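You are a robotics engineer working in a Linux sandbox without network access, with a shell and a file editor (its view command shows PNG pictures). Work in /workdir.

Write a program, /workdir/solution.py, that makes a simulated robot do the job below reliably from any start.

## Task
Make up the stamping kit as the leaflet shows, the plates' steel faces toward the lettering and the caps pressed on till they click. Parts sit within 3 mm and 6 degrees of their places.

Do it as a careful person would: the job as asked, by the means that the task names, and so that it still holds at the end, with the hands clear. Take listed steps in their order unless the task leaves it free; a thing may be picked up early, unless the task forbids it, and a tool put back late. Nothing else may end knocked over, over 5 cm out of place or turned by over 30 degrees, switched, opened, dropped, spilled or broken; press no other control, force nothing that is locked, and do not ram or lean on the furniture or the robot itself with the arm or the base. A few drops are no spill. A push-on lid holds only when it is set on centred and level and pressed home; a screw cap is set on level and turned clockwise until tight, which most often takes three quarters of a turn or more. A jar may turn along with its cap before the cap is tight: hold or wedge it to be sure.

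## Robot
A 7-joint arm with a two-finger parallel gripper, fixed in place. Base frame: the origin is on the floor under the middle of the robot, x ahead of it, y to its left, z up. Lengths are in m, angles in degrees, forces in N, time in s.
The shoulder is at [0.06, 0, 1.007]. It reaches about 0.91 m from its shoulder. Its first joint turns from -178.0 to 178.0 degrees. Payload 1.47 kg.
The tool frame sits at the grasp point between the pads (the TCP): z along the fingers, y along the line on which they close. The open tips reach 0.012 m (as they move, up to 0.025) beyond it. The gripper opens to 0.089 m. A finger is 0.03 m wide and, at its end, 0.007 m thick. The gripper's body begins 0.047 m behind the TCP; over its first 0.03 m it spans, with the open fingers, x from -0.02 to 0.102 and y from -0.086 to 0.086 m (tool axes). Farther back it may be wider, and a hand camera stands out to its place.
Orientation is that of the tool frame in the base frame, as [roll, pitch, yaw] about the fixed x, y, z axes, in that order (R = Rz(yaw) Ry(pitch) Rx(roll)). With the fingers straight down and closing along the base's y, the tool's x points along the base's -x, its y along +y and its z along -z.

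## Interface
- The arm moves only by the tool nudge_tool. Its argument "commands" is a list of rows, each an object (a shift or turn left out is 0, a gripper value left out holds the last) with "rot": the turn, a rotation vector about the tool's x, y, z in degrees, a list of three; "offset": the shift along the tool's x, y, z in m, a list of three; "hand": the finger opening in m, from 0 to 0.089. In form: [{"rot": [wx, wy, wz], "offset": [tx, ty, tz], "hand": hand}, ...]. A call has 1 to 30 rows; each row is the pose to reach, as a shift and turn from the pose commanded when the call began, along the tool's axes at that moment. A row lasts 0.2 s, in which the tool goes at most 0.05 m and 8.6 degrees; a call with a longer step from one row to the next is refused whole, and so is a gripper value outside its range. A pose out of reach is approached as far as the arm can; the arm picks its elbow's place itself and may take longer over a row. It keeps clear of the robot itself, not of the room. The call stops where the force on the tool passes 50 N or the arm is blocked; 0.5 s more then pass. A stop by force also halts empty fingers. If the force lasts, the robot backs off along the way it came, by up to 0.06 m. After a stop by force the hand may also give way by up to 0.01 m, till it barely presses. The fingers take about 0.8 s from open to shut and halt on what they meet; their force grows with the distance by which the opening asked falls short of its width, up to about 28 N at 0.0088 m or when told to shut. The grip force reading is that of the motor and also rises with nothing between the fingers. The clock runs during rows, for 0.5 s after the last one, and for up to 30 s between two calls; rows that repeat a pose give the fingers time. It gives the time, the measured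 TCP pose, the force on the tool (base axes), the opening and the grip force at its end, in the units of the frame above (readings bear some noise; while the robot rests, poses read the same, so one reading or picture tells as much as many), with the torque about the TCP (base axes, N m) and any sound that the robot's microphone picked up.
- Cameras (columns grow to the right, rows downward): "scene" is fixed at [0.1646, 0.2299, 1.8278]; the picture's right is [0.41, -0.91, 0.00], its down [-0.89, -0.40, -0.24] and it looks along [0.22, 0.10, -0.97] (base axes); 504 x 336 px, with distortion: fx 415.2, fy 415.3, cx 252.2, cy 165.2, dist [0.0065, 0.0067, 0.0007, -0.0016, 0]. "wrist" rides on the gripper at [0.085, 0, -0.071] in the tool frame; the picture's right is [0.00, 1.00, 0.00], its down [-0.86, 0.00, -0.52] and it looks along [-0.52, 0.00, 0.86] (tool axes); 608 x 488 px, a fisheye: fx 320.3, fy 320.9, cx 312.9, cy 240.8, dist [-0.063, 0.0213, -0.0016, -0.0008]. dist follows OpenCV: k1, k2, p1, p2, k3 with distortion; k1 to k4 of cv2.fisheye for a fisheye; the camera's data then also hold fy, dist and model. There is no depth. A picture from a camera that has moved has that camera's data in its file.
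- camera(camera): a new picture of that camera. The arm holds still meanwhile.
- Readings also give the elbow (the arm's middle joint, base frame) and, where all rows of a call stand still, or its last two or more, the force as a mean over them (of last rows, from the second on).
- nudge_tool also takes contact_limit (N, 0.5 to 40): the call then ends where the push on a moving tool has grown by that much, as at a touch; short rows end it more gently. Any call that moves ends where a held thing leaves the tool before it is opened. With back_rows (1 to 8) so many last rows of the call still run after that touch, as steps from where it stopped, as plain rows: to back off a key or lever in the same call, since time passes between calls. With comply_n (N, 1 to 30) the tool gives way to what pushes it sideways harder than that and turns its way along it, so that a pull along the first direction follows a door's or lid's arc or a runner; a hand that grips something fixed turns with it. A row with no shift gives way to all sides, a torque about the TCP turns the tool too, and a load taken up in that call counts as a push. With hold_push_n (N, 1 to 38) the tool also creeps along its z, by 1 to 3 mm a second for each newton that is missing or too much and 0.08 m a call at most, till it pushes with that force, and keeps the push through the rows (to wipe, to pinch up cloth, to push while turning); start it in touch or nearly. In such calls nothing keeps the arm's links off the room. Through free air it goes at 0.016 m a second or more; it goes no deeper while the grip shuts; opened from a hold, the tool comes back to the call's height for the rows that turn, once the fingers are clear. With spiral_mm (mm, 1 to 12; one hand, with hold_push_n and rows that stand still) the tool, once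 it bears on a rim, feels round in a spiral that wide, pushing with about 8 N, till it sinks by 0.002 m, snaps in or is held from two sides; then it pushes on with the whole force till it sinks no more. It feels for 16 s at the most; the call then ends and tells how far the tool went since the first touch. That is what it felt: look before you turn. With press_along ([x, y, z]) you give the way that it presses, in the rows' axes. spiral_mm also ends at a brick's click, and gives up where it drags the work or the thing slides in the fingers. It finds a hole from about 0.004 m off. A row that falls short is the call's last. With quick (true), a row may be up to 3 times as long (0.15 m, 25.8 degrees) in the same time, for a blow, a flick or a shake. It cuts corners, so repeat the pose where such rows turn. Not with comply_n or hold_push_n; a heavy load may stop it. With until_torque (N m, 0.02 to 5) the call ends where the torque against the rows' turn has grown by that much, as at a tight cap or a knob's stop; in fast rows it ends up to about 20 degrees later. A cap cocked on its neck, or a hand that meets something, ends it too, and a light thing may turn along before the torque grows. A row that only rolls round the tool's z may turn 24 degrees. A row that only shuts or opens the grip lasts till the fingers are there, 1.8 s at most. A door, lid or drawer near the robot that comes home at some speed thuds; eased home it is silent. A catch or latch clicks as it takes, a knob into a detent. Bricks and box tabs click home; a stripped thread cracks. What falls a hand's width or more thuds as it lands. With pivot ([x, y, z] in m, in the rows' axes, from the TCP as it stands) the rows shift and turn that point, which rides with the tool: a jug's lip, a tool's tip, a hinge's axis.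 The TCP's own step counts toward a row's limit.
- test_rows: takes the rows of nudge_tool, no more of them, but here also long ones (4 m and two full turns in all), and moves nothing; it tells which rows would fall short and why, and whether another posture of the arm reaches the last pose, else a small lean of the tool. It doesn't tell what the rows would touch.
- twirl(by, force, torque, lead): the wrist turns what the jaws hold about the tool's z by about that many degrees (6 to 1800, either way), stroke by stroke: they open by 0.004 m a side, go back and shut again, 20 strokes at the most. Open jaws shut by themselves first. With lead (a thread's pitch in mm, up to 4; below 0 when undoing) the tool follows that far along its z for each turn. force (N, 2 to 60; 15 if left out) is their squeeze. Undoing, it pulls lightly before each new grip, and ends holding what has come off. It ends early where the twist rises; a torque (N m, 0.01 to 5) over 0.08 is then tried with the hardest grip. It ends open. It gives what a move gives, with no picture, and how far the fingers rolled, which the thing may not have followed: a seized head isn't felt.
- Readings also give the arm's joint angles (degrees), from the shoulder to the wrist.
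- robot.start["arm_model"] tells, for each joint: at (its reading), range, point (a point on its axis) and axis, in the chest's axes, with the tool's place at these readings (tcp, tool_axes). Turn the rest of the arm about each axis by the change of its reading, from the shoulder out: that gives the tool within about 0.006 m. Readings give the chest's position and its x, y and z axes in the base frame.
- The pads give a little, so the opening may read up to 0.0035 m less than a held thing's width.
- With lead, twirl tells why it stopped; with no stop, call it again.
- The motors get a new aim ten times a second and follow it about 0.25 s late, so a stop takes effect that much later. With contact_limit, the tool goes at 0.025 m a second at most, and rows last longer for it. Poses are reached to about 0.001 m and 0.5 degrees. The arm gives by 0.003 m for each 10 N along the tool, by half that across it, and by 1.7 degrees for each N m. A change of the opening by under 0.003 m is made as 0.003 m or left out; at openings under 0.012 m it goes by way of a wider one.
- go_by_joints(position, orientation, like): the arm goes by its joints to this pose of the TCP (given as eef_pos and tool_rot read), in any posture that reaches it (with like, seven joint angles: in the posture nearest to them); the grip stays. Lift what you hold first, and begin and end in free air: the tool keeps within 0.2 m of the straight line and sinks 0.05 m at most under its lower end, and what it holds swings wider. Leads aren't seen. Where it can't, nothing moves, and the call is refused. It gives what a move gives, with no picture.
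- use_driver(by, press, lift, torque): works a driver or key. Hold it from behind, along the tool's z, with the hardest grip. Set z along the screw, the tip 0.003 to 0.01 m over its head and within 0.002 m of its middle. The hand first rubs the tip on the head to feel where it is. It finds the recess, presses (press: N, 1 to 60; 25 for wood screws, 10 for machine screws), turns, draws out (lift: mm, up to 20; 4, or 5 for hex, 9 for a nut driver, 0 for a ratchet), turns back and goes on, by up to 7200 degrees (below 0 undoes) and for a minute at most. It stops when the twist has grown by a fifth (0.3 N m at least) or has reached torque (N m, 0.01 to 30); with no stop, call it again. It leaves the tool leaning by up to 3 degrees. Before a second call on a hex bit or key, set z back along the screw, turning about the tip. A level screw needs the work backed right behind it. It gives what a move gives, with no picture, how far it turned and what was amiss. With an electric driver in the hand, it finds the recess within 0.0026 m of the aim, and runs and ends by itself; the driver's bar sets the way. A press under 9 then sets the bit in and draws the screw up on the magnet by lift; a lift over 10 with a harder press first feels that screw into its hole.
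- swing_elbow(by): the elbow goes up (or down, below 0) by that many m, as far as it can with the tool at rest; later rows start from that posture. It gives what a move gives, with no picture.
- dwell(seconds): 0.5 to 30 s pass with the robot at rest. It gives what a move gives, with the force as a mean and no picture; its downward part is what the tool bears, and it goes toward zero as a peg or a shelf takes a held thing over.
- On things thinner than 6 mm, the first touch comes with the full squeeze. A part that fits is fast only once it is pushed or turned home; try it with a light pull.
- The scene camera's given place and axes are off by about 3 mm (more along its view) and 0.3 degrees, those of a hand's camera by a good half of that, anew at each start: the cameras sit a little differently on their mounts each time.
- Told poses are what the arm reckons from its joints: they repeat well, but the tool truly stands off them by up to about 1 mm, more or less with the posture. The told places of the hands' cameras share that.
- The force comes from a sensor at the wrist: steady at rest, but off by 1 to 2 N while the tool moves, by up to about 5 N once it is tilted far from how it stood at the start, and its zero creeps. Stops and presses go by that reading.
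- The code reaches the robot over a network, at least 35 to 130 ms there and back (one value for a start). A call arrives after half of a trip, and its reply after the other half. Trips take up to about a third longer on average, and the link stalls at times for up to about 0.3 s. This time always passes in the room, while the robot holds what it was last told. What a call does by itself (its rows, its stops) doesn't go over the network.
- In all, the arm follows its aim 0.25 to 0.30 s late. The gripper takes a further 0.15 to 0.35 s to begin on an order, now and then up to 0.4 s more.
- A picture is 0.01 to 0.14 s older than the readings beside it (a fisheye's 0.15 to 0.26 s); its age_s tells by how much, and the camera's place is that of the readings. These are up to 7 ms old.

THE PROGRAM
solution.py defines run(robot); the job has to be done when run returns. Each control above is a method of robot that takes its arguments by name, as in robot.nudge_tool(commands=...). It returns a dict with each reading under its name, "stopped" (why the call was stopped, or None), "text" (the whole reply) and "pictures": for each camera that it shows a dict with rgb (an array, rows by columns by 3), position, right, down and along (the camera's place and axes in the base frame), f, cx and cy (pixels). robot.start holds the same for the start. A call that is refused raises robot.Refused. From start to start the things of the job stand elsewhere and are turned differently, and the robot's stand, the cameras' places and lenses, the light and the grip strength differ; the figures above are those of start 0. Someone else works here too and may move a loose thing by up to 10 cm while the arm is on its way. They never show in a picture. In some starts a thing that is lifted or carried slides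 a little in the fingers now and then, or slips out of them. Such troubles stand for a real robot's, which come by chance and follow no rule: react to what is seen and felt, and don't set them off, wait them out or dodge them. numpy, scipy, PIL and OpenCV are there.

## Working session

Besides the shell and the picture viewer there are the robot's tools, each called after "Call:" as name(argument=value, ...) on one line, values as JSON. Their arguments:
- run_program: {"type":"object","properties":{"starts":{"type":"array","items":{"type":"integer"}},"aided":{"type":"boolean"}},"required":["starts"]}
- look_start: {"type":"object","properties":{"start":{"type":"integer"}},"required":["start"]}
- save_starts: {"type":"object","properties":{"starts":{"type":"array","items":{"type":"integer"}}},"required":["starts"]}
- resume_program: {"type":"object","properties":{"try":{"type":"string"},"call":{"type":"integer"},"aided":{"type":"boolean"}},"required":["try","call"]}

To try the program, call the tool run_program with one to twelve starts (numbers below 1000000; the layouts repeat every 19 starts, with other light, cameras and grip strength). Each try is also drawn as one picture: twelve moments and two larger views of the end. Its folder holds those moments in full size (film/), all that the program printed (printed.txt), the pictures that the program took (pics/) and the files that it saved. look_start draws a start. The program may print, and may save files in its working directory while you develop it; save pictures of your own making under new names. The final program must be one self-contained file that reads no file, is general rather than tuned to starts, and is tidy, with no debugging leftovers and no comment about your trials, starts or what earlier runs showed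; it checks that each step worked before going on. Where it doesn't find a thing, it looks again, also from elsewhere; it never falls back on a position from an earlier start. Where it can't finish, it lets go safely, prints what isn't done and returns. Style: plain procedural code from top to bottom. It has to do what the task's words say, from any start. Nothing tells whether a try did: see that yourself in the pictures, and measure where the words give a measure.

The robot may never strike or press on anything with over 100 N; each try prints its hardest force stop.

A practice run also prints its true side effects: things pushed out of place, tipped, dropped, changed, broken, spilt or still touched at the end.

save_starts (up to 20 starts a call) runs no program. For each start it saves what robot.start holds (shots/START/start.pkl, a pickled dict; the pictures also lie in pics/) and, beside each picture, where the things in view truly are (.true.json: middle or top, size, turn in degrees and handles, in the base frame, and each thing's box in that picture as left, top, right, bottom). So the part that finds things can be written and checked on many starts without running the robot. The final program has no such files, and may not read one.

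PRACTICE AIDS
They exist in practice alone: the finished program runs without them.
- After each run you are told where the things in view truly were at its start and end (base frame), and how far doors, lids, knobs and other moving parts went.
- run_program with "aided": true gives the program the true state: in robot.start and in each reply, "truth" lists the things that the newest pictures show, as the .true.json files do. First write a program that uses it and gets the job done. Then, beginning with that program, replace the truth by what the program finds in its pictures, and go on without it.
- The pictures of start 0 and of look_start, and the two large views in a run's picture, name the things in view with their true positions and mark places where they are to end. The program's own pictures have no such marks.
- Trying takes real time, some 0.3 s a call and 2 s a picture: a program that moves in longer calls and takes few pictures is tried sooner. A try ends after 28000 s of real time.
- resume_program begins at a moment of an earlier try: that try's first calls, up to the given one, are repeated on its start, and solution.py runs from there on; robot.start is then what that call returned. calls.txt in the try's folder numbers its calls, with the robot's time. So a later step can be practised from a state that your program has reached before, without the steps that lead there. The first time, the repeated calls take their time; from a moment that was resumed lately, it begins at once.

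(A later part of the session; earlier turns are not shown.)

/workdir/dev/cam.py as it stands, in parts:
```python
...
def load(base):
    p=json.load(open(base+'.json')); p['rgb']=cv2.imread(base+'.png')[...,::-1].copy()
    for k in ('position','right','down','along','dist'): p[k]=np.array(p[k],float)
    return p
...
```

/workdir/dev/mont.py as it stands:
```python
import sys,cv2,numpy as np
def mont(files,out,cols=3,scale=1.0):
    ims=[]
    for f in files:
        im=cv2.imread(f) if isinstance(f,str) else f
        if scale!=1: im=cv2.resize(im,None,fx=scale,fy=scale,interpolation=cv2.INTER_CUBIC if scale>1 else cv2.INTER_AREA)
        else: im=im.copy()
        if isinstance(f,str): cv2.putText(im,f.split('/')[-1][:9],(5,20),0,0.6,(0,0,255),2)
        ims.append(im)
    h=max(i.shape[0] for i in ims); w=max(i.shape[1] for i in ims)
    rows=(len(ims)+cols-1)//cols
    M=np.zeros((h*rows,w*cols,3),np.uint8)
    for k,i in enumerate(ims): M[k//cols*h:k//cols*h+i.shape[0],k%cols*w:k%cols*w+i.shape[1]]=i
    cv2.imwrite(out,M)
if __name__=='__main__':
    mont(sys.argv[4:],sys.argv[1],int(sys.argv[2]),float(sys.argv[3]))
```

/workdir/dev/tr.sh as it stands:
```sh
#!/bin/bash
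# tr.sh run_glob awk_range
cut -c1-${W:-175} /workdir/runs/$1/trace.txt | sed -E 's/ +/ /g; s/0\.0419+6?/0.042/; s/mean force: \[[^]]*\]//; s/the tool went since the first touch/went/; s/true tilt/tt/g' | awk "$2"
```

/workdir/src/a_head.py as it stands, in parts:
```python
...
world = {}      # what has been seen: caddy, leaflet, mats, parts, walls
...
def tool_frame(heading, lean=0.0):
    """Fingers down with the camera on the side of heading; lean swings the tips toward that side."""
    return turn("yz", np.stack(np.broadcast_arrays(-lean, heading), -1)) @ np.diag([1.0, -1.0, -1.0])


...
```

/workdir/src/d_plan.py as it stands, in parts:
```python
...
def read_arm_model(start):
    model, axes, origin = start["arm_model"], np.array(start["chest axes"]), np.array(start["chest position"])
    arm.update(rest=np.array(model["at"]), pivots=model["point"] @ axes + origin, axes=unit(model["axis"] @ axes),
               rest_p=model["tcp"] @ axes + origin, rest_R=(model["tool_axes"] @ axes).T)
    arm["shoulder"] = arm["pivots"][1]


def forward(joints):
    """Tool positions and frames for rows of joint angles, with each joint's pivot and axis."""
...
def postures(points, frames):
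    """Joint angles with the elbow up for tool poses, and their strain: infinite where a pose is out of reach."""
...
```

Call:
run_program(starts=[114,115,116,117,118,119], aided=true)

```text
start 114: the program ran to its end; ended at 9609 s after 5727 calls; force stops 0; side effects: kit plate yellow on the floor; picture: runs/023_start114/film.png
truly, at the start (base frame, m): stamping caddy middle [0.467, 0.304, 0.755], turned 50.0 degrees; teal stamper barrel middle [0.741, 0.191, 0.768], turned -139.0 degrees; silicone head middle [0.607, 0.159, 0.761], turned -131.0 degrees; purple stamper barrel middle [0.765, 0.143, 0.768], turned -45.0 degrees; silicone head middle [0.61, 0.029, 0.753], turned -41.0 degrees; pink stamper barrel middle [0.68, 0.228, 0.768], turned -45.0 degrees; silicone head middle [0.677, 0.055, 0.761], turned -45.0 degrees; white mini polish middle [0.432, 0.477, 0.754], turned -140.0 degrees; gold mini polish middle [0.201, 0.709, 0.754], turned 59.0 degrees; red mini polish middle [0.259, 0.486, 0.777], turned -20.0 degrees; green mini polish middle [0.199, 0.501, 0.777], turned -45.0 degrees; blue backed plate middle [0.298, 0.567, 0.785], turned -45.0 degrees; yellow backed plate middle [0.346, 0.615, 0.785], turned -45.0 degrees; red backed plate middle [0.322, 0.591, 0.785], turned -45.0 degrees; plain scraper middle [0.274, 0.543, 0.773], turned -45.0 degrees; stamper cap middle [0.575, 0.086, 0.759], turned 32.0 degrees
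truly, at the end (base frame, m): stamping caddy middle [0.468, 0.304, 0.755], turned 50.0 degrees; teal stamper barrel middle [0.451, 0.35, 0.774], turned -128.0 degrees; purple stamper barrel middle [0.484, 0.387, 0.774], turned -20.0 degrees; pink stamper barrel middle [0.516, 0.425, 0.774], turned -54.0 degrees; silicone head middle [0.516, 0.425, 0.797], turned 126.0 degrees; white mini polish middle [0.503, 0.28, 0.783], turned -30.0 degrees; gold mini polish middle [0.529, 0.311, 0.783], turned -3.0 degrees; red mini polish middle [0.556, 0.342, 0.783], turned 100.0 degrees; green mini polish middle [0.582, 0.372, 0.783], turned -115.0 degrees; blue backed plate middle [0.372, 0.289, 0.816], turned -40.0 degrees; yellow backed plate middle [0.27, -0.676, 0.001], turned -100.0 degrees; red backed plate middle [0.422, 0.245, 0.791], turned 49.0 degrees; plain scraper middle [0.244, 0.523, 0.757], turned -42.0 degrees; stamper cap middle [0.388, 0.442, 0.754], turned -97.0 degrees; stamper cap middle [0.484, 0.387, 0.8], turned -13.0 degrees; stamper cap middle [0.451, 0.35, 0.8], turned 10.0 degrees
aside p SLID[ 0.  1. -6.] p SLID[-0.  1. -6.] p SLID[ 1.  1. -5.] p SLID[ 1.  1. -6.] p SLID[ 0.  1. -5.] p SLID[ 1.  0. -6.] p SLID[ 0.  0. -6.] p SLID[ 1.  1. -5.] p SLID[ 1.  1. -5.] p SLID[ 1.  1. -5.] p SLID[ 1.  0. -5.] p noinsert aside pp pp pp pp pp pp noinsert aside pp pp pp pp pp SLID[ 0.  1. -4.] p SLID[ 0.  0. -4.] p noinsert aside pp pp pp pp pp pp noinsert aside pp pp pp pp pp pp noinsert aside FAILED |9 stage stage |10 stage stage p |11 DROP notravel noinsert S17 stage stage |12 DROP notravel noinsert S17 stage |13 HEARD(thud) DROP notravel noinsert S17 STOP(17: the he) notravel noinsert S17 edge(t90,c89) noconfirm face(t90,c31) refused swing notravel nopick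 face(t90,c31) refused swing notravel nopick face(t90,c31) refused swing notravel nopick face(t90,c31) refused swing notravel nopick face(t90,c31) refused swing notravel nopick face(t90,c31) refused swing notravel nopick face(t90,c31) refused swing notravel nopick FAILED |14 HEARD(thud) DROP notravel noinsert S17 edge(t91,c86) STOP(1: the hel) nopick swing S17 edge(t89,c93) SLID[-4.  0.  6.] STOP(1: the hel) HEARD(thud, thud) notravel HEARD(thud, thud, thud) notravel swing S16 noinsert S16 swing S16 S16 FAILED |15 swing S16 |16 DROP notravel noinsert swing S16 NOPLAN swing S16 NOPLAN NOPLAN S16 NOPLAN NOPLAN S16 NOPLAN NOPLAN S16 NOPLAN NOPLAN FAILED REDO |8 S16 pp pp pp pp pp pp noinsert aside pp pp pp pp pp pp p noinsert aside pp pp pp pp pp pp p noinsert aside pp pp pp pp pp pp p noinsert aside pp pp pp pp pp pp noinsert aside pp pp pp pp pp pp noinsert aside pp p SLID[ 2.  0. -3.] pp pp pp pp p noinsert aside pp pp pp pp pp pp noinsert aside pp pp pp pp pp pp noinsert aside pp pp pp pp p SLID[ 3.  0. -3.] p SLID[ 3.  1. -3.] pp p noinsert aside FAILED |13 face(t90,c31) refused swing notravel nopick face(t90,c30) refused swing notravel nopick face(t90,c30) refused swing notravel nopick face(t90,c30) refused swing notravel nopick face(t90,c30) refused swing notravel nopick face(t90,c30) refused swing notravel nopick face(t90,c30) refused swing notravel nopick face(t90,c30) refused swing notravel nopick face(t90,c30) refused swing notravel nopick face(t90,c30) refused swing notravel nopick FAILED |14 S16 S16 S16 FAILED |16 S16 NOPLAN NOPLAN S16 NOPLAN NOPLAN S16 NOPLAN NOPLAN S16 NOPLAN NOPLAN S16 NOPLAN NOPLAN FAILED
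VERDICT ['13:[ 1.8  3.9 25. ]/90/-90', '14:[-803.  -506.3 -790. ]/90/-150', '16:[113.8 359.  -22. ]/108/-92'] worst 1235.0
cpu 1267 real 11905 sim 9609 calls 5727 pics 999

start 115: the program ran to its end; ended at 8901 s after 5465 calls; force stops 0; side effects: none; picture: runs/023_start115/film.png
truly, at the start (base frame, m): stamping caddy middle [0.413, -0.195, 0.755], turned 115.0 degrees; teal stamper barrel middle [0.542, -0.48, 0.768], turned -90.0 degrees; silicone head middle [0.418, -0.42, 0.761], turned -90.0 degrees; purple stamper barrel middle [0.569, -0.615, 0.757], turned 0.0 degrees; silicone head middle [0.333, -0.482, 0.753], turned 169.0 degrees; pink stamper barrel middle [0.542, -0.42, 0.768], turned -90.0 degrees; silicone head middle [0.39, -0.554, 0.761], turned -57.0 degrees; white mini polish middle [0.374, 0.039, 0.777], turned -40.0 degrees; gold mini polish middle [0.301, 0.181, 0.753], turned -86.0 degrees; red mini polish middle [0.449, 0.042, 0.777], turned 33.0 degrees; green mini polish middle [0.395, 0.114, 0.777], turned -86.0 degrees; blue backed plate middle [0.513, 0.099, 0.785], turned -86.0 degrees; yellow backed plate middle [0.581, 0.103, 0.785], turned -86.0 degrees; red backed plate middle [0.547, 0.101, 0.785], turned -86.0 degrees; plain scraper middle [0.479, 0.097, 0.773], turned -86.0 degrees; stamper cap middle [0.481, -0.401, 0.762], turned -86.0 degrees
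truly, at the end (base frame, m): stamping caddy middle [0.414, -0.195, 0.755], turned 115.0 degrees; purple stamper barrel middle [0.344, -0.146, 0.774], turned 43.0 degrees; silicone head middle [0.323, -0.101, 0.797], turned -106.0 degrees; pink stamper barrel middle [0.322, -0.1, 0.774], turned -127.0 degrees; white mini polish middle [0.45, -0.174, 0.783], turned -70.0 degrees; gold mini polish middle [0.433, -0.137, 0.783], turned -169.0 degrees; red mini polish middle [0.415, -0.1, 0.783], turned -55.0 degrees; green mini polish middle [0.397, -0.063, 0.783], turned -174.0 degrees; blue backed plate middle [0.391, -0.288, 0.791], turned 115.0 degrees; yellow backed plate middle [0.419, -0.274, 0.791], turned 115.0 degrees; red backed plate middle [0.45, -0.262, 0.791], turned 115.0 degrees; stamper cap middle [0.366, -0.191, 0.8], turned -104.0 degrees; stamper cap middle [0.565, -0.135, 0.754], turned 2.0 degrees; stamper cap middle [0.344, -0.146, 0.8], turned -78.0 degrees; parts board middle [0.48, 0.097, 0.751], turned -86.0 degrees; stamping kit leaflet middle [0.747, -0.198, 0.873], turned -97.0 degrees
Not done: white cap, orange scraper
S17 |1 stage stage |5 stage DROP notravel S17 stage |7 DROP nopick S17 |8 stage DROP notravel S17 pp pp pp pp pp pp noinsert aside pp pp pp pp pp pp noinsert aside pp pp pp pp pp pp noinsert aside pp pp pp pp pp pp noinsert aside pp pp pp pp pp pp noinsert aside pp pp pp pp pp pp noinsert aside pp pp pp pp pp pp p noinsert aside pp pp pp pp pp pp noinsert aside pp pp pp pp pp pp pp noinsert aside FAILED |10 stage |13 DROP notravel noinsert S17 edge(t77,c60) STOP(1: the hel) notravel noinsert notravel aside S17 edge(t78,c58) noconfirm face(t90,c16) noconfirm |15 DROP notravel noinsert S17 edge(t89,c80) nopick HEARD(thud, thud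) S16 edge(t91,c70) S16 S16 S16 S16 STOP(20: the he) notravel notravel S15 noinsert S16 edge(t90,c64) swing S16 SLID[-1.  0.  4.] S16 SLID[-6.  0. 13.] STOP(1: the hel) notravel S15 noinsert S16 edge(t90,c62) STOP(23: the he) HEARD(thud) notravel S15 noinsert S16 edge(t89,c62) STOP(13: the he) HEARD(thud) notravel noinsert S16 edge(t89,c64) refused swing notravel nopick edge(t89,c64) refused swing notravel nopick edge(t89,c64) refused swing notravel nopick edge(t89,c64) refused swing notravel nopick FAILED |16 S16 S16 S16 FAILED REDO |8 S16 pp pp pp pp pp pp noinsert aside pp pp pp pp pp pp p noinsert aside pp pp pp pp pp pp p noinsert aside pp pp pp pp p SLID[ 1. -1. -5.] p SLID[ 1. -1. -4.] p SLID[ 1. -0. -4.] p noinsert aside pp pp pp pp pp pp noinsert aside pp pp pp pp pp pp noinsert aside pp pp pp pp pp pp noinsert aside pp pp pp pp pp pp noinsert aside pp pp pp pp pp SLID[ 1. -1. -3.] pp noinsert aside pp pp pp pp pp pp noinsert aside FAILED |15 edge(t89,c65) STOP(7: the hel) HEARD(thud) notravel S16 noinsert edge(t87,c68) SLID[ 3. -0.  1.] noconfirm face(t90,c17) pp noconfirm |16 S16 S16 S16 FAILED
VERDICT ['16:[ 234.   343.6 -732. ]/90/88'] worst 841.8
cpu 894 real 13036 sim 8901 calls 5465 pics 929

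start 116: the program ran to its end; ended at 1619 s after 886 calls; force stops 0; side effects: none; picture: runs/023_start116/film.png
truly, at the start (base frame, m): stamping caddy middle [0.453, 0.312, 0.755], turned 2.0 degrees; teal stamper barrel middle [0.723, 0.185, 0.768], turned -45.0 degrees; silicone head middle [0.593, 0.14, 0.761], turned -45.0 degrees; purple stamper barrel middle [0.827, 0.101, 0.757], turned 44.0 degrees; silicone head middle [0.605, 0.081, 0.761], turned 78.0 degrees; pink stamper barrel middle [0.666, 0.235, 0.768], turned 128.0 degrees; silicone head middle [0.677, 0.055, 0.761], turned -45.0 degrees; white mini polish middle [0.307, 0.458, 0.777], turned -133.0 degrees; gold mini polish middle [0.16, 0.407, 0.753], turned 132.0 degrees; red mini polish middle [0.412, 0.468, 0.753], turned 41.0 degrees; green mini polish middle [0.199, 0.501, 0.777], turned -45.0 degrees; blue backed plate middle [0.298, 0.567, 0.785], turned -45.0 degrees; yellow backed plate middle [0.346, 0.615, 0.785], turned -45.0 degrees; red backed plate middle [0.322, 0.591, 0.785], turned -45.0 degrees; plain scraper middle [0.274, 0.543, 0.773], turned -45.0 degrees; stamper cap middle [0.623, 0.186, 0.762], turned -124.0 degrees
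truly, at the end (base frame, m): stamping caddy middle [0.453, 0.312, 0.755], turned 2.0 degrees; teal stamper barrel middle [0.475, 0.354, 0.774], turned -5.0 degrees; purple stamper barrel middle [0.525, 0.357, 0.774], turned 67.0 degrees; pink stamper barrel middle [0.575, 0.359, 0.774], turned -35.0 degrees; white mini polish middle [0.459, 0.27, 0.783], turned -164.0 degrees; gold mini polish middle [0.501, 0.272, 0.783], turned 18.0 degrees; red mini polish middle [0.542, 0.274, 0.783], turned 169.0 degrees; green mini polish middle [0.583, 0.276, 0.783], turned -110.0 degrees; blue backed plate middle [0.376, 0.369, 0.791], turned 2.0 degrees; yellow backed plate middle [0.378, 0.336, 0.791], turned 2.0 degrees; red backed plate middle [0.378, 0.304, 0.791], turned 2.0 degrees; plain scraper middle [0.365, 0.261, 0.779], turned 2.0 degrees; stamper cap middle [0.525, 0.357, 0.8], turned 175.0 degrees; stamper cap middle [0.475, 0.354, 0.8], turned -98.0 degrees; stamper cap middle [0.575, 0.359, 0.8], turned -53.0 degrees
The kit is made up.
S17 |1 stage stage nopick S17 stage |2 DROP notravel noinsert S17 stage stage |10 stage p |11 stage |16 REDO |14
VERDICT ok worst 2.0
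cpu 153 real 1769 sim 1618 calls 886 pics 156

start 117: the program ran to its end; ended at 1576 s after 908 calls; force stops 0; side effects: none; picture: runs/023_start117/film.png
truly, at the start (base frame, m): stamping caddy middle [0.449, -0.115, 0.755], turned 32.0 degrees; teal stamper barrel middle [0.56, -0.389, 0.768], turned -49.0 degrees; silicone head middle [0.418, -0.32, 0.761], turned -90.0 degrees; purple stamper barrel middle [0.578, -0.471, 0.768], turned 86.0 degrees; silicone head middle [0.386, -0.39, 0.761], turned 107.0 degrees; pink stamper barrel middle [0.542, -0.32, 0.768], turned -90.0 degrees; silicone head middle [0.383, -0.449, 0.761], turned -94.0 degrees; white mini polish middle [0.489, 0.047, 0.753], turned 3.0 degrees; gold mini polish middle [0.372, 0.273, 0.777], turned 105.0 degrees; red mini polish middle [0.412, 0.15, 0.777], turned 86.0 degrees; green mini polish middle [0.403, 0.21, 0.777], turned -87.0 degrees; blue backed plate middle [0.521, 0.194, 0.785], turned -87.0 degrees; yellow backed plate middle [0.589, 0.198, 0.785], turned -87.0 degrees; red backed plate middle [0.555, 0.196, 0.785], turned -87.0 degrees; plain scraper middle [0.487, 0.192, 0.773], turned -87.0 degrees; stamper cap middle [0.48, -0.32, 0.762], turned -90.0 degrees
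truly, at the end (base frame, m): stamping caddy middle [0.449, -0.115, 0.755], turned 32.0 degrees; pink stamper barrel middle [0.531, -0.014, 0.774], turned -42.0 degrees; white mini polish middle [0.474, -0.148, 0.783], turned 129.0 degrees; gold mini polish middle [0.51, -0.126, 0.783], turned 104.0 degrees; red mini polish middle [0.544, -0.105, 0.783], turned 66.0 degrees; green mini polish middle [0.578, -0.084, 0.783], turned -72.0 degrees; blue backed plate middle [0.353, -0.105, 0.791], turned 32.0 degrees; yellow backed plate middle [0.37, -0.132, 0.791], turned 32.0 degrees; red backed plate middle [0.388, -0.159, 0.791], turned 32.0 degrees; plain scraper middle [0.396, -0.203, 0.779], turned 32.0 degrees; stamper cap middle [0.489, -0.041, 0.8], turned -21.0 degrees; stamper cap middle [0.446, -0.067, 0.8], turned 19.0 degrees; stamper cap middle [0.531, -0.014, 0.8], turned 46.0 degrees; stamping kit leaflet middle [0.761, -0.075, 0.873], turned -93.0 degrees; parts board middle [0.48, -0.38, 0.744], turned -90.0 degrees
The kit is made up.
S17 |7 p |8 stage |9 stage stage |12 HEARD(thud) DROP notravel noinsert swing S17 stage |13 DROP notravel noinsert S17 |15 HEARD(thud) DROP notravel noinsert S17 |16 p
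VERDICT ok worst 2.6
cpu 157 real 1823 sim 1576 calls 908 pics 163

start 118: the program ran to its end; ended at 2575 s after 1333 calls; force stops 0; side effects: none; picture: runs/023_start118/film.png
truly, at the start (base frame, m): stamping caddy middle [0.549, 0.215, 0.755], turned -44.0 degrees; teal stamper barrel middle [0.793, 0.044, 0.768], turned -45.0 degrees; silicone head middle [0.62, 0.046, 0.753], turned -132.0 degrees; purple stamper barrel middle [0.844, -0.019, 0.768], turned 71.0 degrees; silicone head middle [0.706, -0.044, 0.761], turned -45.0 degrees; pink stamper barrel middle [0.735, 0.107, 0.768], turned -131.0 degrees; silicone head middle [0.75, -0.106, 0.761], turned 63.0 degrees; white mini polish middle [0.36, 0.333, 0.777], turned -105.0 degrees; gold mini polish middle [0.271, 0.214, 0.753], turned 130.0 degrees; red mini polish middle [0.335, 0.294, 0.777], turned -45.0 degrees; green mini polish middle [0.27, 0.359, 0.777], turned -45.0 degrees; blue backed plate middle [0.369, 0.426, 0.785], turned -45.0 degrees; yellow backed plate middle [0.417, 0.474, 0.785], turned -45.0 degrees; red backed plate middle [0.393, 0.45, 0.785], turned -45.0 degrees; plain scraper middle [0.345, 0.402, 0.773], turned -45.0 degrees; stamper cap middle [0.672, 0.067, 0.76], turned 64.0 degrees
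truly, at the end (base frame, m): stamping caddy middle [0.549, 0.215, 0.755], turned -44.0 degrees; teal stamper barrel middle [0.595, 0.229, 0.774], turned -72.0 degrees; purple stamper barrel middle [0.632, 0.194, 0.774], turned 24.0 degrees; pink stamper barrel middle [0.669, 0.161, 0.774], turned -179.0 degrees; white mini polish middle [0.524, 0.182, 0.783], turned -133.0 degrees; gold mini polish middle [0.553, 0.154, 0.783], turned -54.0 degrees; red mini polish middle [0.583, 0.125, 0.783], turned -132.0 degrees; green mini polish middle [0.612, 0.098, 0.783], turned -152.0 degrees; blue backed plate middle [0.536, 0.31, 0.791], turned -44.0 degrees; yellow backed plate middle [0.515, 0.287, 0.791], turned -44.0 degrees; red backed plate middle [0.493, 0.264, 0.791], turned -44.0 degrees; plain scraper middle [0.465, 0.251, 0.771], turned -44.0 degrees; stamper cap middle [0.669, 0.161, 0.8], turned 65.0 degrees; stamper cap middle [0.632, 0.194, 0.8], turned 54.0 degrees; stamper cap middle [0.595, 0.229, 0.8], turned -22.0 degrees; parts board middle [0.346, 0.403, 0.751], turned -45.0 degrees
Not done: orange scraper
S17 |5 stage stage |6 stage stage |8 stage |10 stage |14 DROP nopick S17 p |16 DROP noinsert S17 NOPLAN S17 NOPLAN NOPLAN S17 NOPLAN NOPLAN S17 NOPLAN NOPLAN S17 NOPLAN NOPLAN FAILED REDO |16 S17 NOPLAN NOPLAN S17 NOPLAN NOPLAN S17 NOPLAN NOPLAN S17 NOPLAN NOPLAN S17 NOPLAN NOPLAN FAILED
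VERDICT ['16:[ 4.6 14.1 -8. ]/90/0'] worst 16.9
cpu 332 real 2607 sim 2575 calls 1333 pics 296

start 119: the program ran to its end; ended at 6399 s after 4398 calls; force stops 0; side effects: none; picture: runs/023_start119/film.png
truly, at the start (base frame, m): stamping caddy middle [0.462, 0.325, 0.755], turned -126.0 degrees; teal stamper barrel middle [0.758, 0.15, 0.768], turned -45.0 degrees; silicone head middle [0.584, 0.033, 0.753], turned -130.0 degrees; purple stamper barrel middle [0.862, 0.1, 0.764], turned -32.0 degrees; silicone head middle [0.668, 0.038, 0.761], turned -79.0 degrees; pink stamper barrel middle [0.715, 0.223, 0.768], turned -134.0 degrees; silicone head middle [0.713, 0.02, 0.761], turned -45.0 degrees; white mini polish middle [0.282, 0.422, 0.777], turned -43.0 degrees; gold mini polish middle [0.187, 0.483, 0.777], turned 163.0 degrees; red mini polish middle [0.321, 0.458, 0.777], turned 47.0 degrees; green mini polish middle [0.249, 0.454, 0.777], turned -43.0 degrees; blue backed plate middle [0.345, 0.523, 0.785], turned -43.0 degrees; yellow backed plate middle [0.392, 0.573, 0.785], turned -43.0 degrees; red backed plate middle [0.368, 0.548, 0.785], turned -43.0 degrees; plain scraper middle [0.322, 0.499, 0.773], turned -43.0 degrees; stamper cap middle [0.644, 0.155, 0.762], turned 48.0 degrees
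truly, at the end (base frame, m): stamping caddy middle [0.463, 0.325, 0.755], turned -126.0 degrees; teal stamper barrel middle [0.483, 0.281, 0.774], turned -145.0 degrees; silicone head middle [0.424, 0.2, 0.797], turned 38.0 degrees; pink stamper barrel middle [0.424, 0.2, 0.774], turned -82.0 degrees; white mini polish middle [0.427, 0.346, 0.783], turned -131.0 degrees; gold mini polish middle [0.403, 0.313, 0.783], turned 143.0 degrees; red mini polish middle [0.379, 0.279, 0.783], turned 58.0 degrees; green mini polish middle [0.356, 0.247, 0.783], turned -51.0 degrees; blue backed plate middle [0.555, 0.352, 0.791], turned -126.0 degrees; yellow backed plate middle [0.529, 0.369, 0.791], turned -126.0 degrees; red backed plate middle [0.427, 0.474, 0.756], turned -126.0 degrees; plain scraper middle [0.477, 0.425, 0.779], turned -125.0 degrees; stamper cap middle [0.453, 0.24, 0.8], turned 90.0 degrees; stamper cap middle [0.483, 0.281, 0.8], turned -150.0 degrees; stamper cap middle [0.532, 0.135, 0.754], turned -120.0 degrees; parts board middle [0.323, 0.5, 0.751], turned -43.0 degrees
Not done: white cap, red plate
S17 |0 DROP notravel noinsert S17 stage |1 stage |3 STOP(3: the hel) notravel noinsert S17 |5 stage DROP notravel S17 stage stage |8 stage DROP notravel S17 pp pp pp pp pp pp noinsert aside pp pp pp pp pp pp noinsert aside pp pp pp pp pp pp p noinsert aside pp pp pp pp pp pp p noinsert aside pp pp pp pp pp pp noinsert aside pp pp pp pp pp pp p noinsert aside pp pp pp pp pp pp p noinsert aside pp pp pp pp pp pp noinsert aside pp pp pp pp pp pp noinsert aside FAILED |12 DROP nopick S17 |14 DROP notravel noinsert S17 |15 DROP notravel noinsert S17 NOPLAN S17 NOPLAN NOPLAN S17 NOPLAN NOPLAN S17 NOPLAN NOPLAN S17 NOPLAN NOPLAN FAILED |16 S17 REDO |8 pp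 pp pp pp pp pp noinsert aside pp pp pp pp pp pp noinsert aside pp pp pp pp pp pp noinsert aside pp pp pp pp pp pp p noinsert aside pp pp pp pp pp pp noinsert aside pp pp pp pp pp pp noinsert aside pp pp pp pp pp pp noinsert aside pp pp pp pp pp pp noinsert aside pp pp pp pp pp pp noinsert aside pp pp pp pp pp pp noinsert aside FAILED |15 NOPLAN NOPLAN S17 NOPLAN NOPLAN S17 NOPLAN NOPLAN S17 NOPLAN NOPLAN S17 NOPLAN NOPLAN FAILED
VERDICT ['15:[ -24.4 -112.4  -35. ]/71/0'] worst 120.2
cpu 560 real 8843 sim 6399 calls 4398 pics 648
```

```bash
cd /workdir; W=200 dev/tr.sh 023_start114 '/=== step 13/&&!a{a=1;n=75} n-->0' | grep -v "drift\|touch$"
```

```text
3579.5 === step 13 ('plate', 'blue') call 2341
3602.7 examine True blue plate [0.300 0.569 0.785] tilt 7 m 0.67 n 193 | err [-0.8 -0.7 0.3] tt 6 dyaw -0
3602.7 plan 6.7 ('head -45 tilt 7', 'open 0.012 w 0.003', False, 'head 49 tilt 0')
3616.3 pick True gap 0.0029 blue plate [0.299 0.570 0.826] tilt 7 m 0.67 n 193 | err [-0.3 0.9 -0.5] tt 7 dyaw -0
3618.1 call 2361 {} z 0.9222 F [-0.5, -1.5, 1.1] thud heard: thud
3618.1 DROPPED [327.4 542.1 922.2]
3622.0 travel failed [0.38, 0.278, 0.874] head 49 tilt 0 [0.327, 0.542, 0.922]
3622.0 insert False
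3681.6 SURVEY True mount [-2.2 -0.5 -1.1 -1.5 4.6 -1.7] caddy m 0.71 err [-0. 0.2 0.2] dyaw -0.5 leaflet 0.94 mats 2 heaps 1 parts 5 set 12
3681.6 white cap [0.628 0.136 0.763] tilt 0 m 0.78 n 142 | err [ 0.2 -0.5 1.5] tt 180
3719.1 examine True blue plate [0.300 0.570 0.792] tilt 9 m 0.64 n 216 | err [-1. 0.3 -0.3] tt 9 dyaw 0
3719.1 plan 6.1 ('head -45 tilt 9', 'open 0.012 w 0.003', False, 'head 50 tilt 0')
3737.2 pick True gap 0.0029 blue plate [0.300 0.570 0.832] tilt 9 m 0.64 n 216 | err [-1.4 0.7 -0.2] tt 9 dyaw -0
3741.1 call 2421 {} z 0.9241 F [-0.9, -1.2, 1.3] stopped in row 17: the held thing left the tool; the commanded pose is now the measured one
3741.1 travel failed [0.381, 0.279, 0.874] head 50 tilt 0 [0.382, 0.416, 0.924]
3741.1 insert False
3799.2 SURVEY True mount [-2.2 -0.5 -1.1 -1.5 4.6 -1.7] caddy m 0.72 err [-0.1 -0. 0.2] dyaw -0.5 leaflet 0.93 mats 2 heaps 1 parts 5 set 12
3799.2 white cap [0.628 0.135 0.763] tilt 0 m 0.80 n 142 | err [ 0.1 -0.5 1.3] tt 180
3829.2 examine True blue plate [0.367 0.417 0.742] tilt 90 m 0.83 n 307 | err [-0.2 -0.8 1.3] tt 90 dyaw -180
3829.2 plan 89.3 ('head 26 tilt 32', 'open 0.089 w 0.074', False, 'head 140 tilt 58')
3854.2 pick True gap 0.0739 blue plate [0.366 0.417 0.782] tilt 90 m 0.83 n 307 | err [ 0.1 0.6 -1.1] tt 90 dyaw 180
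3861.4 aim True caddy m 0.57 err [ 0.8 -0.1 -1.7] dyaw -0.7 held blue plate [0.381 0.279 0.860] tilt 90 m 0.83 n 307 | err [ 0.3 -1.5 -1. ] tt 90 dyaw -177
3866.7 feel [ 0.3 -0. 0.2]
3879.6 confirm None
3879.6 insert True
3901.5 examine True blue plate [0.372 0.288 0.817] tilt 90 m 0.73 n 234 | err [-0.4 0.1 -0.2] tt 90 dyaw 3
3901.5 plan 30.5 ('head 46 tilt 58', 'open 0.018 w 0.003', False, 'head 49 tilt 32')
3910.8 REFUSED go_by_joints it found no way there; nothing moved
3910.8 swing_to False
3910.8 travel failed [0.415, 0.343, 0.901] head 46 tilt 58 [0.396, 0.324, 0.951]
3910.8 pick False gap 0.0177 blue plate [0.372 0.288 0.817] tilt 90 m 0.73 n 234 | err [-0.4 0.1 -0.2] tt 90 dyaw 3
3930.6 examine True blue plate [0.372 0.288 0.817] tilt 90 m 0.80 n 235 | err [-0.3 0.1 -0.1] tt 90 dyaw -0
3930.6 plan 30.9 ('head 46 tilt 58', 'open 0.018 w 0.003', False, 'head 49 tilt 32')
3940.0 REFUSED go_by_joints it found no way there; nothing moved
3940.0 swing_to False
3940.0 travel failed [0.414, 0.343, 0.901] head 46 tilt 58 [0.395, 0.324, 0.949]
3940.0 pick False gap 0.0177 blue plate [0.372 0.288 0.817] tilt 90 m 0.80 n 235 | err [-0.3 0.1 -0.1] tt 90 dyaw -0
3960.3 examine True blue plate [0.371 0.288 0.817] tilt 90 m 0.71 n 234 | err [-0.6 -0.1 -0.4] tt 90 dyaw 2
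3960.3 plan 31.0 ('head 46 tilt 58', 'open 0.018 w 0.003', False, 'head 49 tilt 32')
3969.6 REFUSED go_by_joints it found no way there; nothing moved
3969.6 swing_to False
3969.6 travel failed [0.415, 0.343, 0.901] head 46 tilt 58 [0.396, 0.324, 0.951]
3969.6 pick False gap 0.018 blue plate [0.371 0.288 0.817] tilt 90 m 0.71 n 234 | err [-0.6 -0.1 -0.4] tt 90 dyaw 2
3989.2 examine True blue plate [0.372 0.288 0.817] tilt 90 m 0.74 n 235 | err [-0.2 0. 0. ] tt 90 dyaw -2
3989.2 plan 30.9 ('head 46 tilt 58', 'open 0.018 w 0.003', False, 'head 49 tilt 32')
3998.5 REFUSED go_by_joints it found no way there; nothing moved
3998.5 swing_to False
3998.5 travel failed [0.414, 0.344, 0.901] head 46 tilt 58 [0.396, 0.325, 0.945]
3998.5 pick False gap 0.0171 blue plate [0.372 0.288 0.817] tilt 90 m 0.74 n 235 | err [-0.2 0. 0. ] tt 90 dyaw -2
4019.1 examine True blue plate [0.371 0.288 0.817] tilt 90 m 0.74 n 234 | err [-0.5 -0. -0.4] tt 90 dyaw 3
4019.1 plan 31.0 ('head 47 tilt 58', 'open 0.018 w 0.003', False, 'head 49 tilt 32')
4028.2 REFUSED go_by_joints it found no way there; nothing moved
4028.2 swing_to False
4028.2 travel failed [0.415, 0.343, 0.901] head 47 tilt 58 [0.395, 0.324, 0.95]
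4028.2 pick False gap 0.0177 blue plate [0.371 0.288 0.817] tilt 90 m 0.74 n 234 | err [-0.5 -0. -0.4] tt 90 dyaw 3
4047.7 examine True blue plate [0.372 0.288 0.817] tilt 90 m 0.71 n 235 | err [-0.3 -0.1 0.1] tt 90 dyaw -4
4047.7 plan 31.2 ('head 46 tilt 58', 'open 0.018 w 0.003', False, 'head 49 tilt 32')
4057.1 REFUSED go_by_joints it found no way there; nothing moved
4057.1 swing_to False
4057.1 travel failed [0.414, 0.344, 0.901] head 46 tilt 58 [0.395, 0.324, 0.951]
4057.1 pick False gap 0.018 blue plate [0.372 0.288 0.817] tilt 90 m 0.71 n 235 | err [-0.3 -0.1 0.1] tt 90 dyaw -4
4077.8 examine True blue plate [0.372 0.288 0.817] tilt 90 m 0.76 n 235 | err [-0.2 0.2 0. ] tt 90 dyaw -3
4077.8 plan 31.1 ('head 46 tilt 58', 'open 0.018 w 0.003', False, 'head 49 tilt 32')
4087.3 REFUSED go_by_joints it found no way there; nothing moved
4087.3 swing_to False
4087.3 travel failed [0.414, 0.344, 0.901] head 46 tilt 58 [0.395, 0.324, 0.951]
4087.3 pick False gap 0.018 blue plate [0.372 0.288 0.817] tilt 90 m 0.76 n 235 | err [-0.2 0.2 0. ] tt 90 dyaw -3
4087.3 === step 14 ('plate', 'gold') call 2597
4102.2 examine True gold plate [0.345 0.615 0.785] tilt 1 m 0.81 n 129 | err [-0.5 -0.2 0.3] tt 0 dyaw 0
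```

```bash
cd /workdir && sed -n '2500,2506p' runs/023_start114/calls.txt | cut -c1-300; cat > /tmp/r.py <<'E'
exec(open('/workdir/dev/lib.py').read())
read_arm_model(pickle.load(open('/workdir/shots/0/start.pkl','rb'))); world['table']=.74
np.set_printoptions(precision=2)
for p in ([.415,.343,.901],[.396,.324,.951]):
  for R in (tool_frame(46,58),tool_frame(46,-58)):
    J,s=postures(np.array([p]),R[None]); print(J,s,forward(J)[2][0,5])
E
python3 /tmp/r.py;  W=200 dev/tr.sh 023_start114 '/=== step 14/&&!a{a=1;n=70} n-->0' | grep -v "drift\|touch$"| head -48
```

```text
2500 3892.3 s nudge_tool
2501 3893.3 s nudge_tool
2502 3893.3 s camera
2503 3899.1 s nudge_tool
2504 3900.5 s nudge_tool
2505 3901.5 s nudge_tool
2506 3901.5 s camera
[[ 41.59   9.44   0.   158.96  -5.17 -46.45   1.23]] [11.1] [0.24 0.16 0.97]
[[ 44.73  71.11   0.    24.57  -1.62 141.79  -1.93]] [inf] [0.52 0.45 1.1 ]
[[ 40.29  -7.2    0.   164.67  -8.33 -35.63   3.75]] [11.81] [0.23 0.14 1.02]
[[ 44.77  67.45   0.    22.89  -1.95 147.5   -2.29]] [inf] [0.51 0.45 1.15]
4087.3 === step 14 ('plate', 'gold') call 2597
4102.2 examine True gold plate [0.345 0.615 0.785] tilt 1 m 0.81 n 129 | err [-0.5 -0.2 0.3] tt 0 dyaw 0
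4102.2 plan 14.9 ('head -45 tilt 20', 'open 0.018 w 0.003', False, 'head 49 tilt 20')
4118.1 pick True gap 0.0029 gold plate [0.346 0.615 0.826] tilt 1 m 0.81 n 129 | err [-0.7 0.4 0.3] tt 1 dyaw -0
4122.5 call 2615 {} z 0.9798 F [-0.2, -1.3, 0.0] thud heard: thud
4122.5 DROPPED [437.6 370.2 979.8]
4126.5 travel failed [0.441, 0.303, 0.873] head 49 tilt 20 [0.438, 0.37, 0.98]
4126.5 insert False
4181.4 SURVEY True mount [-2.2 -0.5 -1.1 -1.5 4.6 -1.7] caddy m 0.62 err [0.1 0.2 0.2] dyaw -0.5 leaflet 0.91 mats 2 heaps 1 parts 5 set 12
4181.4 white cap [0.628 0.136 0.764] tilt 0 m 0.75 n 142 | err [ 0.2 -0.3 1.7] tt 180
4217.3 examine True gold plate [0.469 0.500 0.743] tilt 91 m 0.76 n 306 | err [ 0.5 -0.6 2.1] tt 90 dyaw -180
4217.3 plan 86.1 ('head 18 tilt 20', 'open 0.089 w 0.074', False, 'head -40 tilt 70')
4240.8 call 2677 {} z 0.7707 F [-1.1, -2.7, 4.2]  stopped in row 1: the held thing left the tool; the commanded pose is now the measured one
4243.9 pick False gap 0.0887 gold plate [0.469 0.500 0.743] tilt 91 m 0.76 n 306 | err [-10.5 -4.6 2.1] tt 90 dyaw -170
4262.1 swing_to True
4305.1 SURVEY True mount [-2.2 -0.5 -1.1 -1.5 4.6 -1.7] caddy m 0.64 err [0.1 0.4 0.2] dyaw -0.4 leaflet 0.92 mats 2 heaps 1 parts 5 set 12
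4305.1 white cap [0.628 0.135 0.763] tilt 0 m 0.68 n 142 | err [ 0.3 -0.7 1.5] tt 180
4344.5 examine True gold plate [0.479 0.504 0.743] tilt 89 m 0.74 n 297 | err [-0.1 -0.6 2.1] tt 90 dyaw -0
4344.5 plan 93.2 ('head 7 tilt 32', 'open 0.089 w 0.074', False, 'head 140 tilt 58')
4370.9 pick True gap 0.0739 gold plate [0.478 0.505 0.783] tilt 89 m 0.74 n 297 | err [ 0.4 0.1 -2.3] tt 90 dyaw 0
4380.2 aim False caddy m 0.64 err [-0.1 0.4 -0.3] dyaw -0.4 held gold plate [0.405 0.259 0.861] tilt 90 m 0.74 n 297 | err [ 4.2 -0.1 -6.3] tt 90 dyaw -132
4387.3 call 2747 {} z 1.0773 F [-0.1, -2.5, 2.6] thud, thud heard: thud, thud stopped in row 1: the held thing left the tool; the commanded pose is now the measured one
4387.3 travel failed [0.48, 0.006, 1.077] head 1 tilt 40 [0.48, 0.005, 1.077]
4389.7 call 2748 {} z 1.0769 F [-0.2, -2.0, 2.8] thud, thud, thud heard: thud, thud, thud
4389.7 travel failed [0.441, 0.176, 1.077] head 25 tilt 40 [0.442, 0.176, 1.077]
4438.5 swing_to True
4497.2 SURVEY True mount [-2.2 -0.5 -1.1 -1.5 4.6 -1.7] caddy m 0.62 err [ 0.1 -0. 0.2] dyaw -0.5 leaflet 0.95 mats 2 heaps 1 parts 4 set 12
4497.2 white cap [0.628 0.136 0.764] tilt 0 m 0.69 n 142 | err [-0.2 -0.4 2.1] tt 180
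4497.2 insert False
4626.1 SURVEY True mount [-2.2 -0.5 -1.1 -1.5 4.6 -1.7] caddy m 0.62 err [0.2 0.1 0.2] dyaw -0.5 leaflet 0.91 mats 2 heaps 1 parts 4 set 12
4626.1 red plate [0.317 0.599 0.785] tilt 1 m 0.42 n 1287 | err [ 0.6 0.6 -0.2] tt 0 dyaw 1
4626.1 white cap [0.628 0.136 0.764] tilt 0 m 0.68 n 142 | err [-0.4 -0.4 1.7] tt 180
4701.0 swing_to True
4758.1 SURVEY True mount [-2.2 -0.5 -1.1 -1.5 4.6 -1.7] caddy m 0.66 err [-0.1 0.2 0.2] dyaw -0.5 leaflet 0.94 mats 2 heaps 1 parts 4 set 12
4758.1 white cap [0.628 0.136 0.764] tilt 0 m 0.66 n 144 | err [-0.2 -0.5 2. ] tt 180
4884.6 SURVEY True mount [-2.2 -0.5 -1.1 -1.5 4.6 -1.7] caddy m 0.64 err [0. 0.2 0.2] dyaw -0.5 leaflet 0.92 mats 2 heaps 1 parts 4 set 12
4884.6 red plate [0.317 0.599 0.785] tilt 1 m 0.43 n 1269 | err [ 0.5 0.5 -0.2] tt 0 dyaw 1
4884.6 === step 15 ('plate', 'red') call 2965
4960.3 swing_to True
5019.8 SURVEY True mount [-2.2 -0.5 -1.1 -1.5 4.6 -1.7] caddy m 0.62 err [0. 0.1 0.2] dyaw -0.5 leaflet 0.91 mats 2 heaps 1 parts 4 set 12
5019.8 red plate [0.316 0.598 0.785] tilt 1 m 0.44 n 1287 | err [ 0.4 0.4 -0.2] tt 0 dyaw 1
5019.8 white cap [0.628 0.136 0.764] tilt 0 m 0.66 n 142 | err [-0.2 -0.5 2. ] tt 180
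5055.6 examine True red plate [0.316 0.598 0.785] tilt 1 m 0.85 n 130 | err [-0.5 -0.1 0.2] tt 0 dyaw 0
5055.6 plan 4.0 ('head -43 tilt 1', 'open 0.018 w 0.003', False, 'head 50 tilt 0')
5075.7 pick True gap 0.0029 red plate [0.316 0.598 0.825] tilt 1 m 0.85 n 130 | err [-0.7 0.6 0.1] tt 1 dyaw 0
5084.4 aim True caddy m 0.68 err [-0. 0.3 -0.2] dyaw -0.5 held red plate [0.430 0.237 0.836] tilt 0 m 0.85 n 130 | err [-0.5 -1.2 -0.5] tt 0 dyaw -0
5089.8 feel [0. 0. 0.3]
5102.8 confirm red plate [0.420 0.243 0.791] tilt 0 m 0.63 n 97 | err [-2.4 -2.4 0.2] tt 0 dyaw 1
```

```bash
cd /workdir && W=190 dev/tr.sh 023_start115 '/=== step 13/&&!a{a=1;n=190} n-->0' | grep -v "drift\|touch$\|white cap\|insert False\|swing_to" | sed -E 's/mount \[[^]]*\] //; s/leaflet.*parts/parts/; s/; the commanded.*//' | head -92
```

```text
3084.9 === step 13 ('plate', 'blue') call 2071
3100.9 examine True blue plate [0.513 0.098 0.785] tilt 1 m 0.77 n 129 | err [-0.2 -1.2 0.2] tt 0 dyaw -0
3100.9 plan 2.0 ('head 94 tilt 1', 'open 0.018 w 0.003', False, 'head -65 tilt 0')
3116.4 pick True gap 0.0029 blue plate [0.512 0.098 0.826] tilt 1 m 0.77 n 129 | err [-0.7 -0.7 -0.6] tt 1 dyaw 0
3118.5 DROPPED [518.9 1.8 921.5]
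3122.8 travel failed [0.4, -0.284, 0.875] head -65 tilt 0 [0.519, 0.002, 0.922]
3178.4 SURVEY True caddy m 0.77 err [-0.2 -0.8 0.2] dyaw -0.0 parts 5 set 12
3215.7 examine True blue plate [0.509 -0.006 0.767] tilt 77 m 0.68 n 298 | err [-0.1 -1.2 0.7] tt 77 dyaw -0
3215.7 plan 59.9 ('head 72 tilt 32', 'open 0.089 w 0.074', False, 'head -155 tilt 45')
3238.5 pick True gap 0.0736 blue plate [0.509 -0.006 0.807] tilt 77 m 0.68 n 298 | err [-14.1 5.8 -24.7] tt 80 dyaw -1
3239.2 call 2151 {} z 0.8350 F [1.1, 0.3, -1.3] stopped in row 1: the held thing left the tool
3239.2 travel failed [0.42, -0.275, 0.859] head -155 tilt 45 [0.503, -0.012, 0.835]
3240.7 travel failed [0.503, -0.013, 0.816] head 72 tilt 32 [0.502, -0.013, 0.816]
3240.7 put_down held False blue plate [0.509 -0.006 0.767] tilt 77 m 0.68 n 298 | err [-1.1 1. 1.7] tt 78 dyaw -1
3297.7 SURVEY True caddy m 0.78 err [-0.3 -0.8 0.2] dyaw -0.0 parts 5 set 12
3334.2 examine True blue plate [0.509 -0.008 0.765] tilt 78 m 0.68 n 299 | err [-0.7 -1.5 0.5] tt 78 dyaw -1
3334.2 plan 57.9 ('head 73 tilt 32', 'open 0.089 w 0.074', False, 'head -155 tilt 45')
3356.7 pick True gap 0.0739 blue plate [0.509 -0.009 0.805] tilt 78 m 0.68 n 299 | err [-0.9 -0.1 -0. ] tt 78 dyaw 1
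3367.7 aim True caddy m 0.75 err [-0.9 -0.3 -1.1] dyaw -0.0 held blue plate [0.400 -0.284 0.858] tilt 90 m 0.68 n 299 | err [-2.1 -0.3 0.5] tt 90 dyaw 36
3373.2 feel [ 1.2 0. -1.1]
3386.9 confirm None
3386.9 insert True
3410.8 examine True blue plate [0.390 -0.288 0.817] tilt 90 m 0.79 n 234 | err [-0.8 -0.2 1.4] tt 90 dyaw -86
3410.8 plan 15.6 ('head -65 tilt 45', 'open 0.018 w 0.003', False, 'head -65 tilt 45')
3432.5 pick True gap 0.0029 blue plate [0.390 -0.288 0.858] tilt 91 m 0.79 n 234 | err [ 0.6 0.4 -0.7] tt 90 dyaw -97
3439.1 aim True caddy m 0.61 err [ 0.7 0.8 -0.9] dyaw -0.0 held blue plate [0.401 -0.283 0.835] tilt 0 m 0.79 n 234 | err [-0.3 0.9 -1. ] tt 0 dyaw -0
3444.6 feel [ 0.8 -0. 0.8]
3458.3 confirm None
3458.3 insert True
3472.5 examine True blue plate [0.389 -0.289 0.792] tilt 0 m 0.89 n 130 | err [-0.6 -0.5 0.6] tt 0 dyaw 0
3472.5 === step 14 ('plate', 'gold') call 2272
3487.8 examine True gold plate [0.581 0.102 0.785] tilt 0 m 0.86 n 130 | err [-0.2 -1.2 0.2] tt 0 dyaw -0
3487.8 plan 7.0 ('head 94 tilt 0', 'open 0.012 w 0.003', False, 'head -65 tilt 0')
3503.1 pick True gap 0.0029 gold plate [0.581 0.102 0.826] tilt 0 m 0.86 n 130 | err [-1. -0.4 0.4] tt 0 dyaw -0
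3510.9 aim True caddy m 0.65 err [ 0.1 0.5 -0.2] dyaw 0.1 held gold plate [0.429 -0.272 0.836] tilt 0 m 0.86 n 130 | err [ 0.4 0.8 -0.7] tt 0 dyaw 0
3516.7 feel [ 0. 0. -0.2]
3530.5 confirm gold plate [0.419 -0.275 0.791] tilt 0 m 0.83 n 97 | err [-1.4 0.4 0.2] tt 0 dyaw 0
3530.5 insert True
3530.5 === step 15 ('plate', 'red') call 2305
3559.8 examine True red plate [0.550 0.100 0.785] tilt 7 m 0.84 n 195 | err [-0.3 -1.1 0.1] tt 6 dyaw -1
3559.8 plan 1.5 ('head 93 tilt 7', 'open 0.018 w 0.003', False, 'head -65 tilt 0')
3583.4 pick True gap 0.0029 red plate [0.549 0.100 0.825] tilt 7 m 0.84 n 195 | err [-1.2 0.2 -0.3] tt 7 dyaw -0
3585.0 DROPPED [557.5 66.3 921.1]
3589.2 travel failed [0.459, -0.257, 0.875] head -65 tilt 0 [0.558, 0.067, 0.921]
3645.1 SURVEY True caddy m 0.62 err [-0.3 -0.7 0.2] dyaw -0.0 parts 3 set 14
3645.1 orange scraper [0.476 0.095 0.780] tilt 7 m 0.71 n 210 | err [ 0.2 -0.4 7.4] tt 5 dyaw -1
3669.6 examine True red plate [0.524 0.081 0.764] tilt 89 m 0.69 n 312 | err [ 0.3 -1.2 1.4] tt 90 dyaw 180
3669.6 plan 79.8 ('head 94 tilt 20', 'open 0.089 w 0.074', False, 'head -155 tilt 70')
3691.6 pick False gap 0.089 red plate [0.524 0.081 0.764] tilt 89 m 0.69 n 312 | err [ 0.3 -1.3 1.4] tt 90 dyaw 180
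3725.4 call 2407 {} z 1.0774 F [1.1, 0.0, -1.4] thud, thud heard: thud, thud
3794.5 SURVEY True caddy m 0.60 err [-0.4 -0.6 0.2] dyaw -0.0 parts 2 set 14
3823.9 examine True red plate [0.524 0.081 0.764] tilt 91 m 0.72 n 312 | err [ 0.3 -0.8 1.1] tt 90 dyaw -0
3823.9 plan 70.4 ('head -86 tilt 20', 'open 0.089 w 0.074', False, 'head -155 tilt 70')
3844.7 pick True gap 0.0739 red plate [0.524 0.081 0.803] tilt 90 m 0.72 n 312 | err [0.6 0.3 0.1] tt 90 dyaw -0
3853.1 aim False caddy m 0.60 err [ 0. -0.4 -0.6] dyaw -0.0 held red plate [0.459 -0.258 0.861] tilt 90 m 0.72 n 312 | err [-0.3 -0.2 -1.2] tt 91 dyaw -33
3954.3 SURVEY True caddy m 0.65 err [-0.3 -0.8 0.2] dyaw -0.0 parts 1 set 14
3970.6 aim False caddy m 0.65 err [ 0. -0.6 -0.6] dyaw -0.0 held red plate [0.458 -0.257 0.860] tilt 90 m 0.72 n 312 | err [ 0.8 0.2 -3.2] tt 90 dyaw 101
4071.2 SURVEY True caddy m 0.64 err [-0.3 -0.7 0.2] dyaw -0.1 parts 1 set 14
4087.2 aim False caddy m 0.64 err [ 0.1 -0.5 -0.6] dyaw -0.1 held red plate [0.457 -0.257 0.861] tilt 90 m 0.72 n 312 | err [-0.1 0.5 -2.1] tt 90 dyaw 96
4187.9 SURVEY True caddy m 0.64 err [-0.3 -0.7 0.2] dyaw -0.1 parts 1 set 14
4204.3 aim False caddy m 0.64 err [ 0. -0.5 -0.6] dyaw -0.1 held red plate [0.458 -0.257 0.860] tilt 90 m 0.72 n 312 | err [ 0.1 -0. -3.4] tt 91 dyaw -105
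4303.7 SURVEY True caddy m 0.65 err [-0.2 -0.6 0.2] dyaw -0.0 parts 1 set 14
4319.4 aim False caddy m 0.65 err [ 0. -0.5 -0.5] dyaw -0.0 held red plate [0.459 -0.257 0.861] tilt 90 m 0.72 n 312 | err [ 0.3 -0.5 -2.9] tt 90 dyaw 92
4409.4 call 2737 {} z 0.8998 F [2.4, -0.9, -0.8] stopped in row 20: the held thing left the tool
4409.4 travel failed [0.558, -0.436, 0.899] head 30 tilt 11 [0.511, -0.476, 0.9]
4412.9 travel failed [0.544, -0.417, 0.899] head 45 tilt 11 [0.544, -0.417, 0.9]
4423.1 SURVEY True caddy m 0.65 err [-0.3 -0.8 0.2] dyaw -0.0 parts 1 set 14
4541.7 SURVEY True caddy m 0.63 err [-0.4 -0.7 0.2] dyaw -0.0 parts 2 set 14
4571.9 examine True red plate [0.492 -0.463 0.750] tilt 90 m 0.74 n 312 | err [-1.4 -0.7 1.1] tt 90 dyaw -0
4571.9 plan 63.7 ('head -13 tilt 20', 'open 0.089 w 0.074', False, 'head -155 tilt 70')
4595.7 pick True gap 0.0739 red plate [0.491 -0.463 0.789] tilt 90 m 0.74 n 312 | err [-1.3 0.5 -0.9] tt 90 dyaw 0
4605.3 aim False caddy m 0.63 err [ 0.1 -0.4 -0.6] dyaw -0.0 held red plate [0.458 -0.257 0.861] tilt 90 m 0.74 n 312 | err [-0.2 0.6 -1.6] tt 90 dyaw -147
4710.9 SURVEY True caddy m 0.67 err [-0.2 -0.8 0.2] dyaw -0.0 parts 1 set 14
4727.3 aim False caddy m 0.67 err [ 0. -0.6 -0.6] dyaw -0.0 held red plate [0.459 -0.257 0.861] tilt 90 m 0.74 n 312 | err [ 0.9 -0.2 -4.3] tt 91 dyaw -45
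4828.4 SURVEY True caddy m 0.65 err [-0.4 -0.7 0.2] dyaw -0.1 parts 1 set 14
4844.6 aim False caddy m 0.65 err [ 0.1 -0.4 -0.7] dyaw -0.1 held red plate [0.459 -0.257 0.861] tilt 90 m 0.74 n 312 | err [ 5.7 -0.1 -12.5] tt 90 dyaw -26
4929.9 call 2987 {} z 0.8988 F [1.2, -1.1, -1.6]  stopped in row 1: the held thing left the tool
4937.7 travel failed [0.558, -0.436, 0.899] head 30 tilt 11 [0.558, -0.436, 0.899]
4948.1 SURVEY True caddy m 0.65 err [-0.5 -0.7 0.2] dyaw -0.1 parts 1 set 14
5060.2 SURVEY True caddy m 0.61 err [-0.3 -0.7 0.2] dyaw -0.1 parts 2 set 14
5088.4 examine True red plate [0.417 -0.531 0.750] tilt 90 m 0.76 n 312 | err [-1.1 -0.5 0.8] tt 90 dyaw -0
5088.4 plan 62.1 ('head 44 tilt 32', 'open 0.089 w 0.074', False, 'head -155 tilt 58')
5117.8 pick True gap 0.0739 red plate [0.417 -0.532 0.789] tilt 90 m 0.76 n 312 | err [-2. -0.3 -0.9] tt 90 dyaw -0
5128.1 aim False caddy m 0.61 err [ 0.2 -0.5 -0.6] dyaw -0.1 held red plate [0.458 -0.257 0.861] tilt 90 m 0.76 n 312 | err [-0.3 0.1 -1.6] tt 89 dyaw 92
5214.7 call 3121 {} z 0.9289 F [1.3, -1.5, -1.4] thud heard: thud stopped in row 23: the held thing left the tool
5214.7 travel failed [0.415, -0.546, 0.899] head -135 tilt 11 [0.434, -0.52, 0.929]
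5235.9 SURVEY True caddy m 0.65 err [-0.4 -0.6 0.2] dyaw -0.0 parts 1 set 14
5353.9 SURVEY True caddy m 0.61 err [-0.4 -0.6 0.2] dyaw -0.0 parts 2 set 14
5380.8 examine True red plate [0.484 -0.477 0.750] tilt 89 m 0.72 n 312 | err [-1.2 -0.1 1.2] tt 90 dyaw -0
5380.8 plan 62.2 ('head 31 tilt 20', 'open 0.089 w 0.074', False, 'head -155 tilt 70')
5410.1 pick True gap 0.0739 red plate [0.484 -0.476 0.789] tilt 89 m 0.72 n 312 | err [-0.9 -0.4 -1.6] tt 90 dyaw 0
5413.7 call 3210 {} z 0.9223 F [0.6, -1.1, -1.0] thud heard: thud stopped in row 13: the held thing left the tool
```

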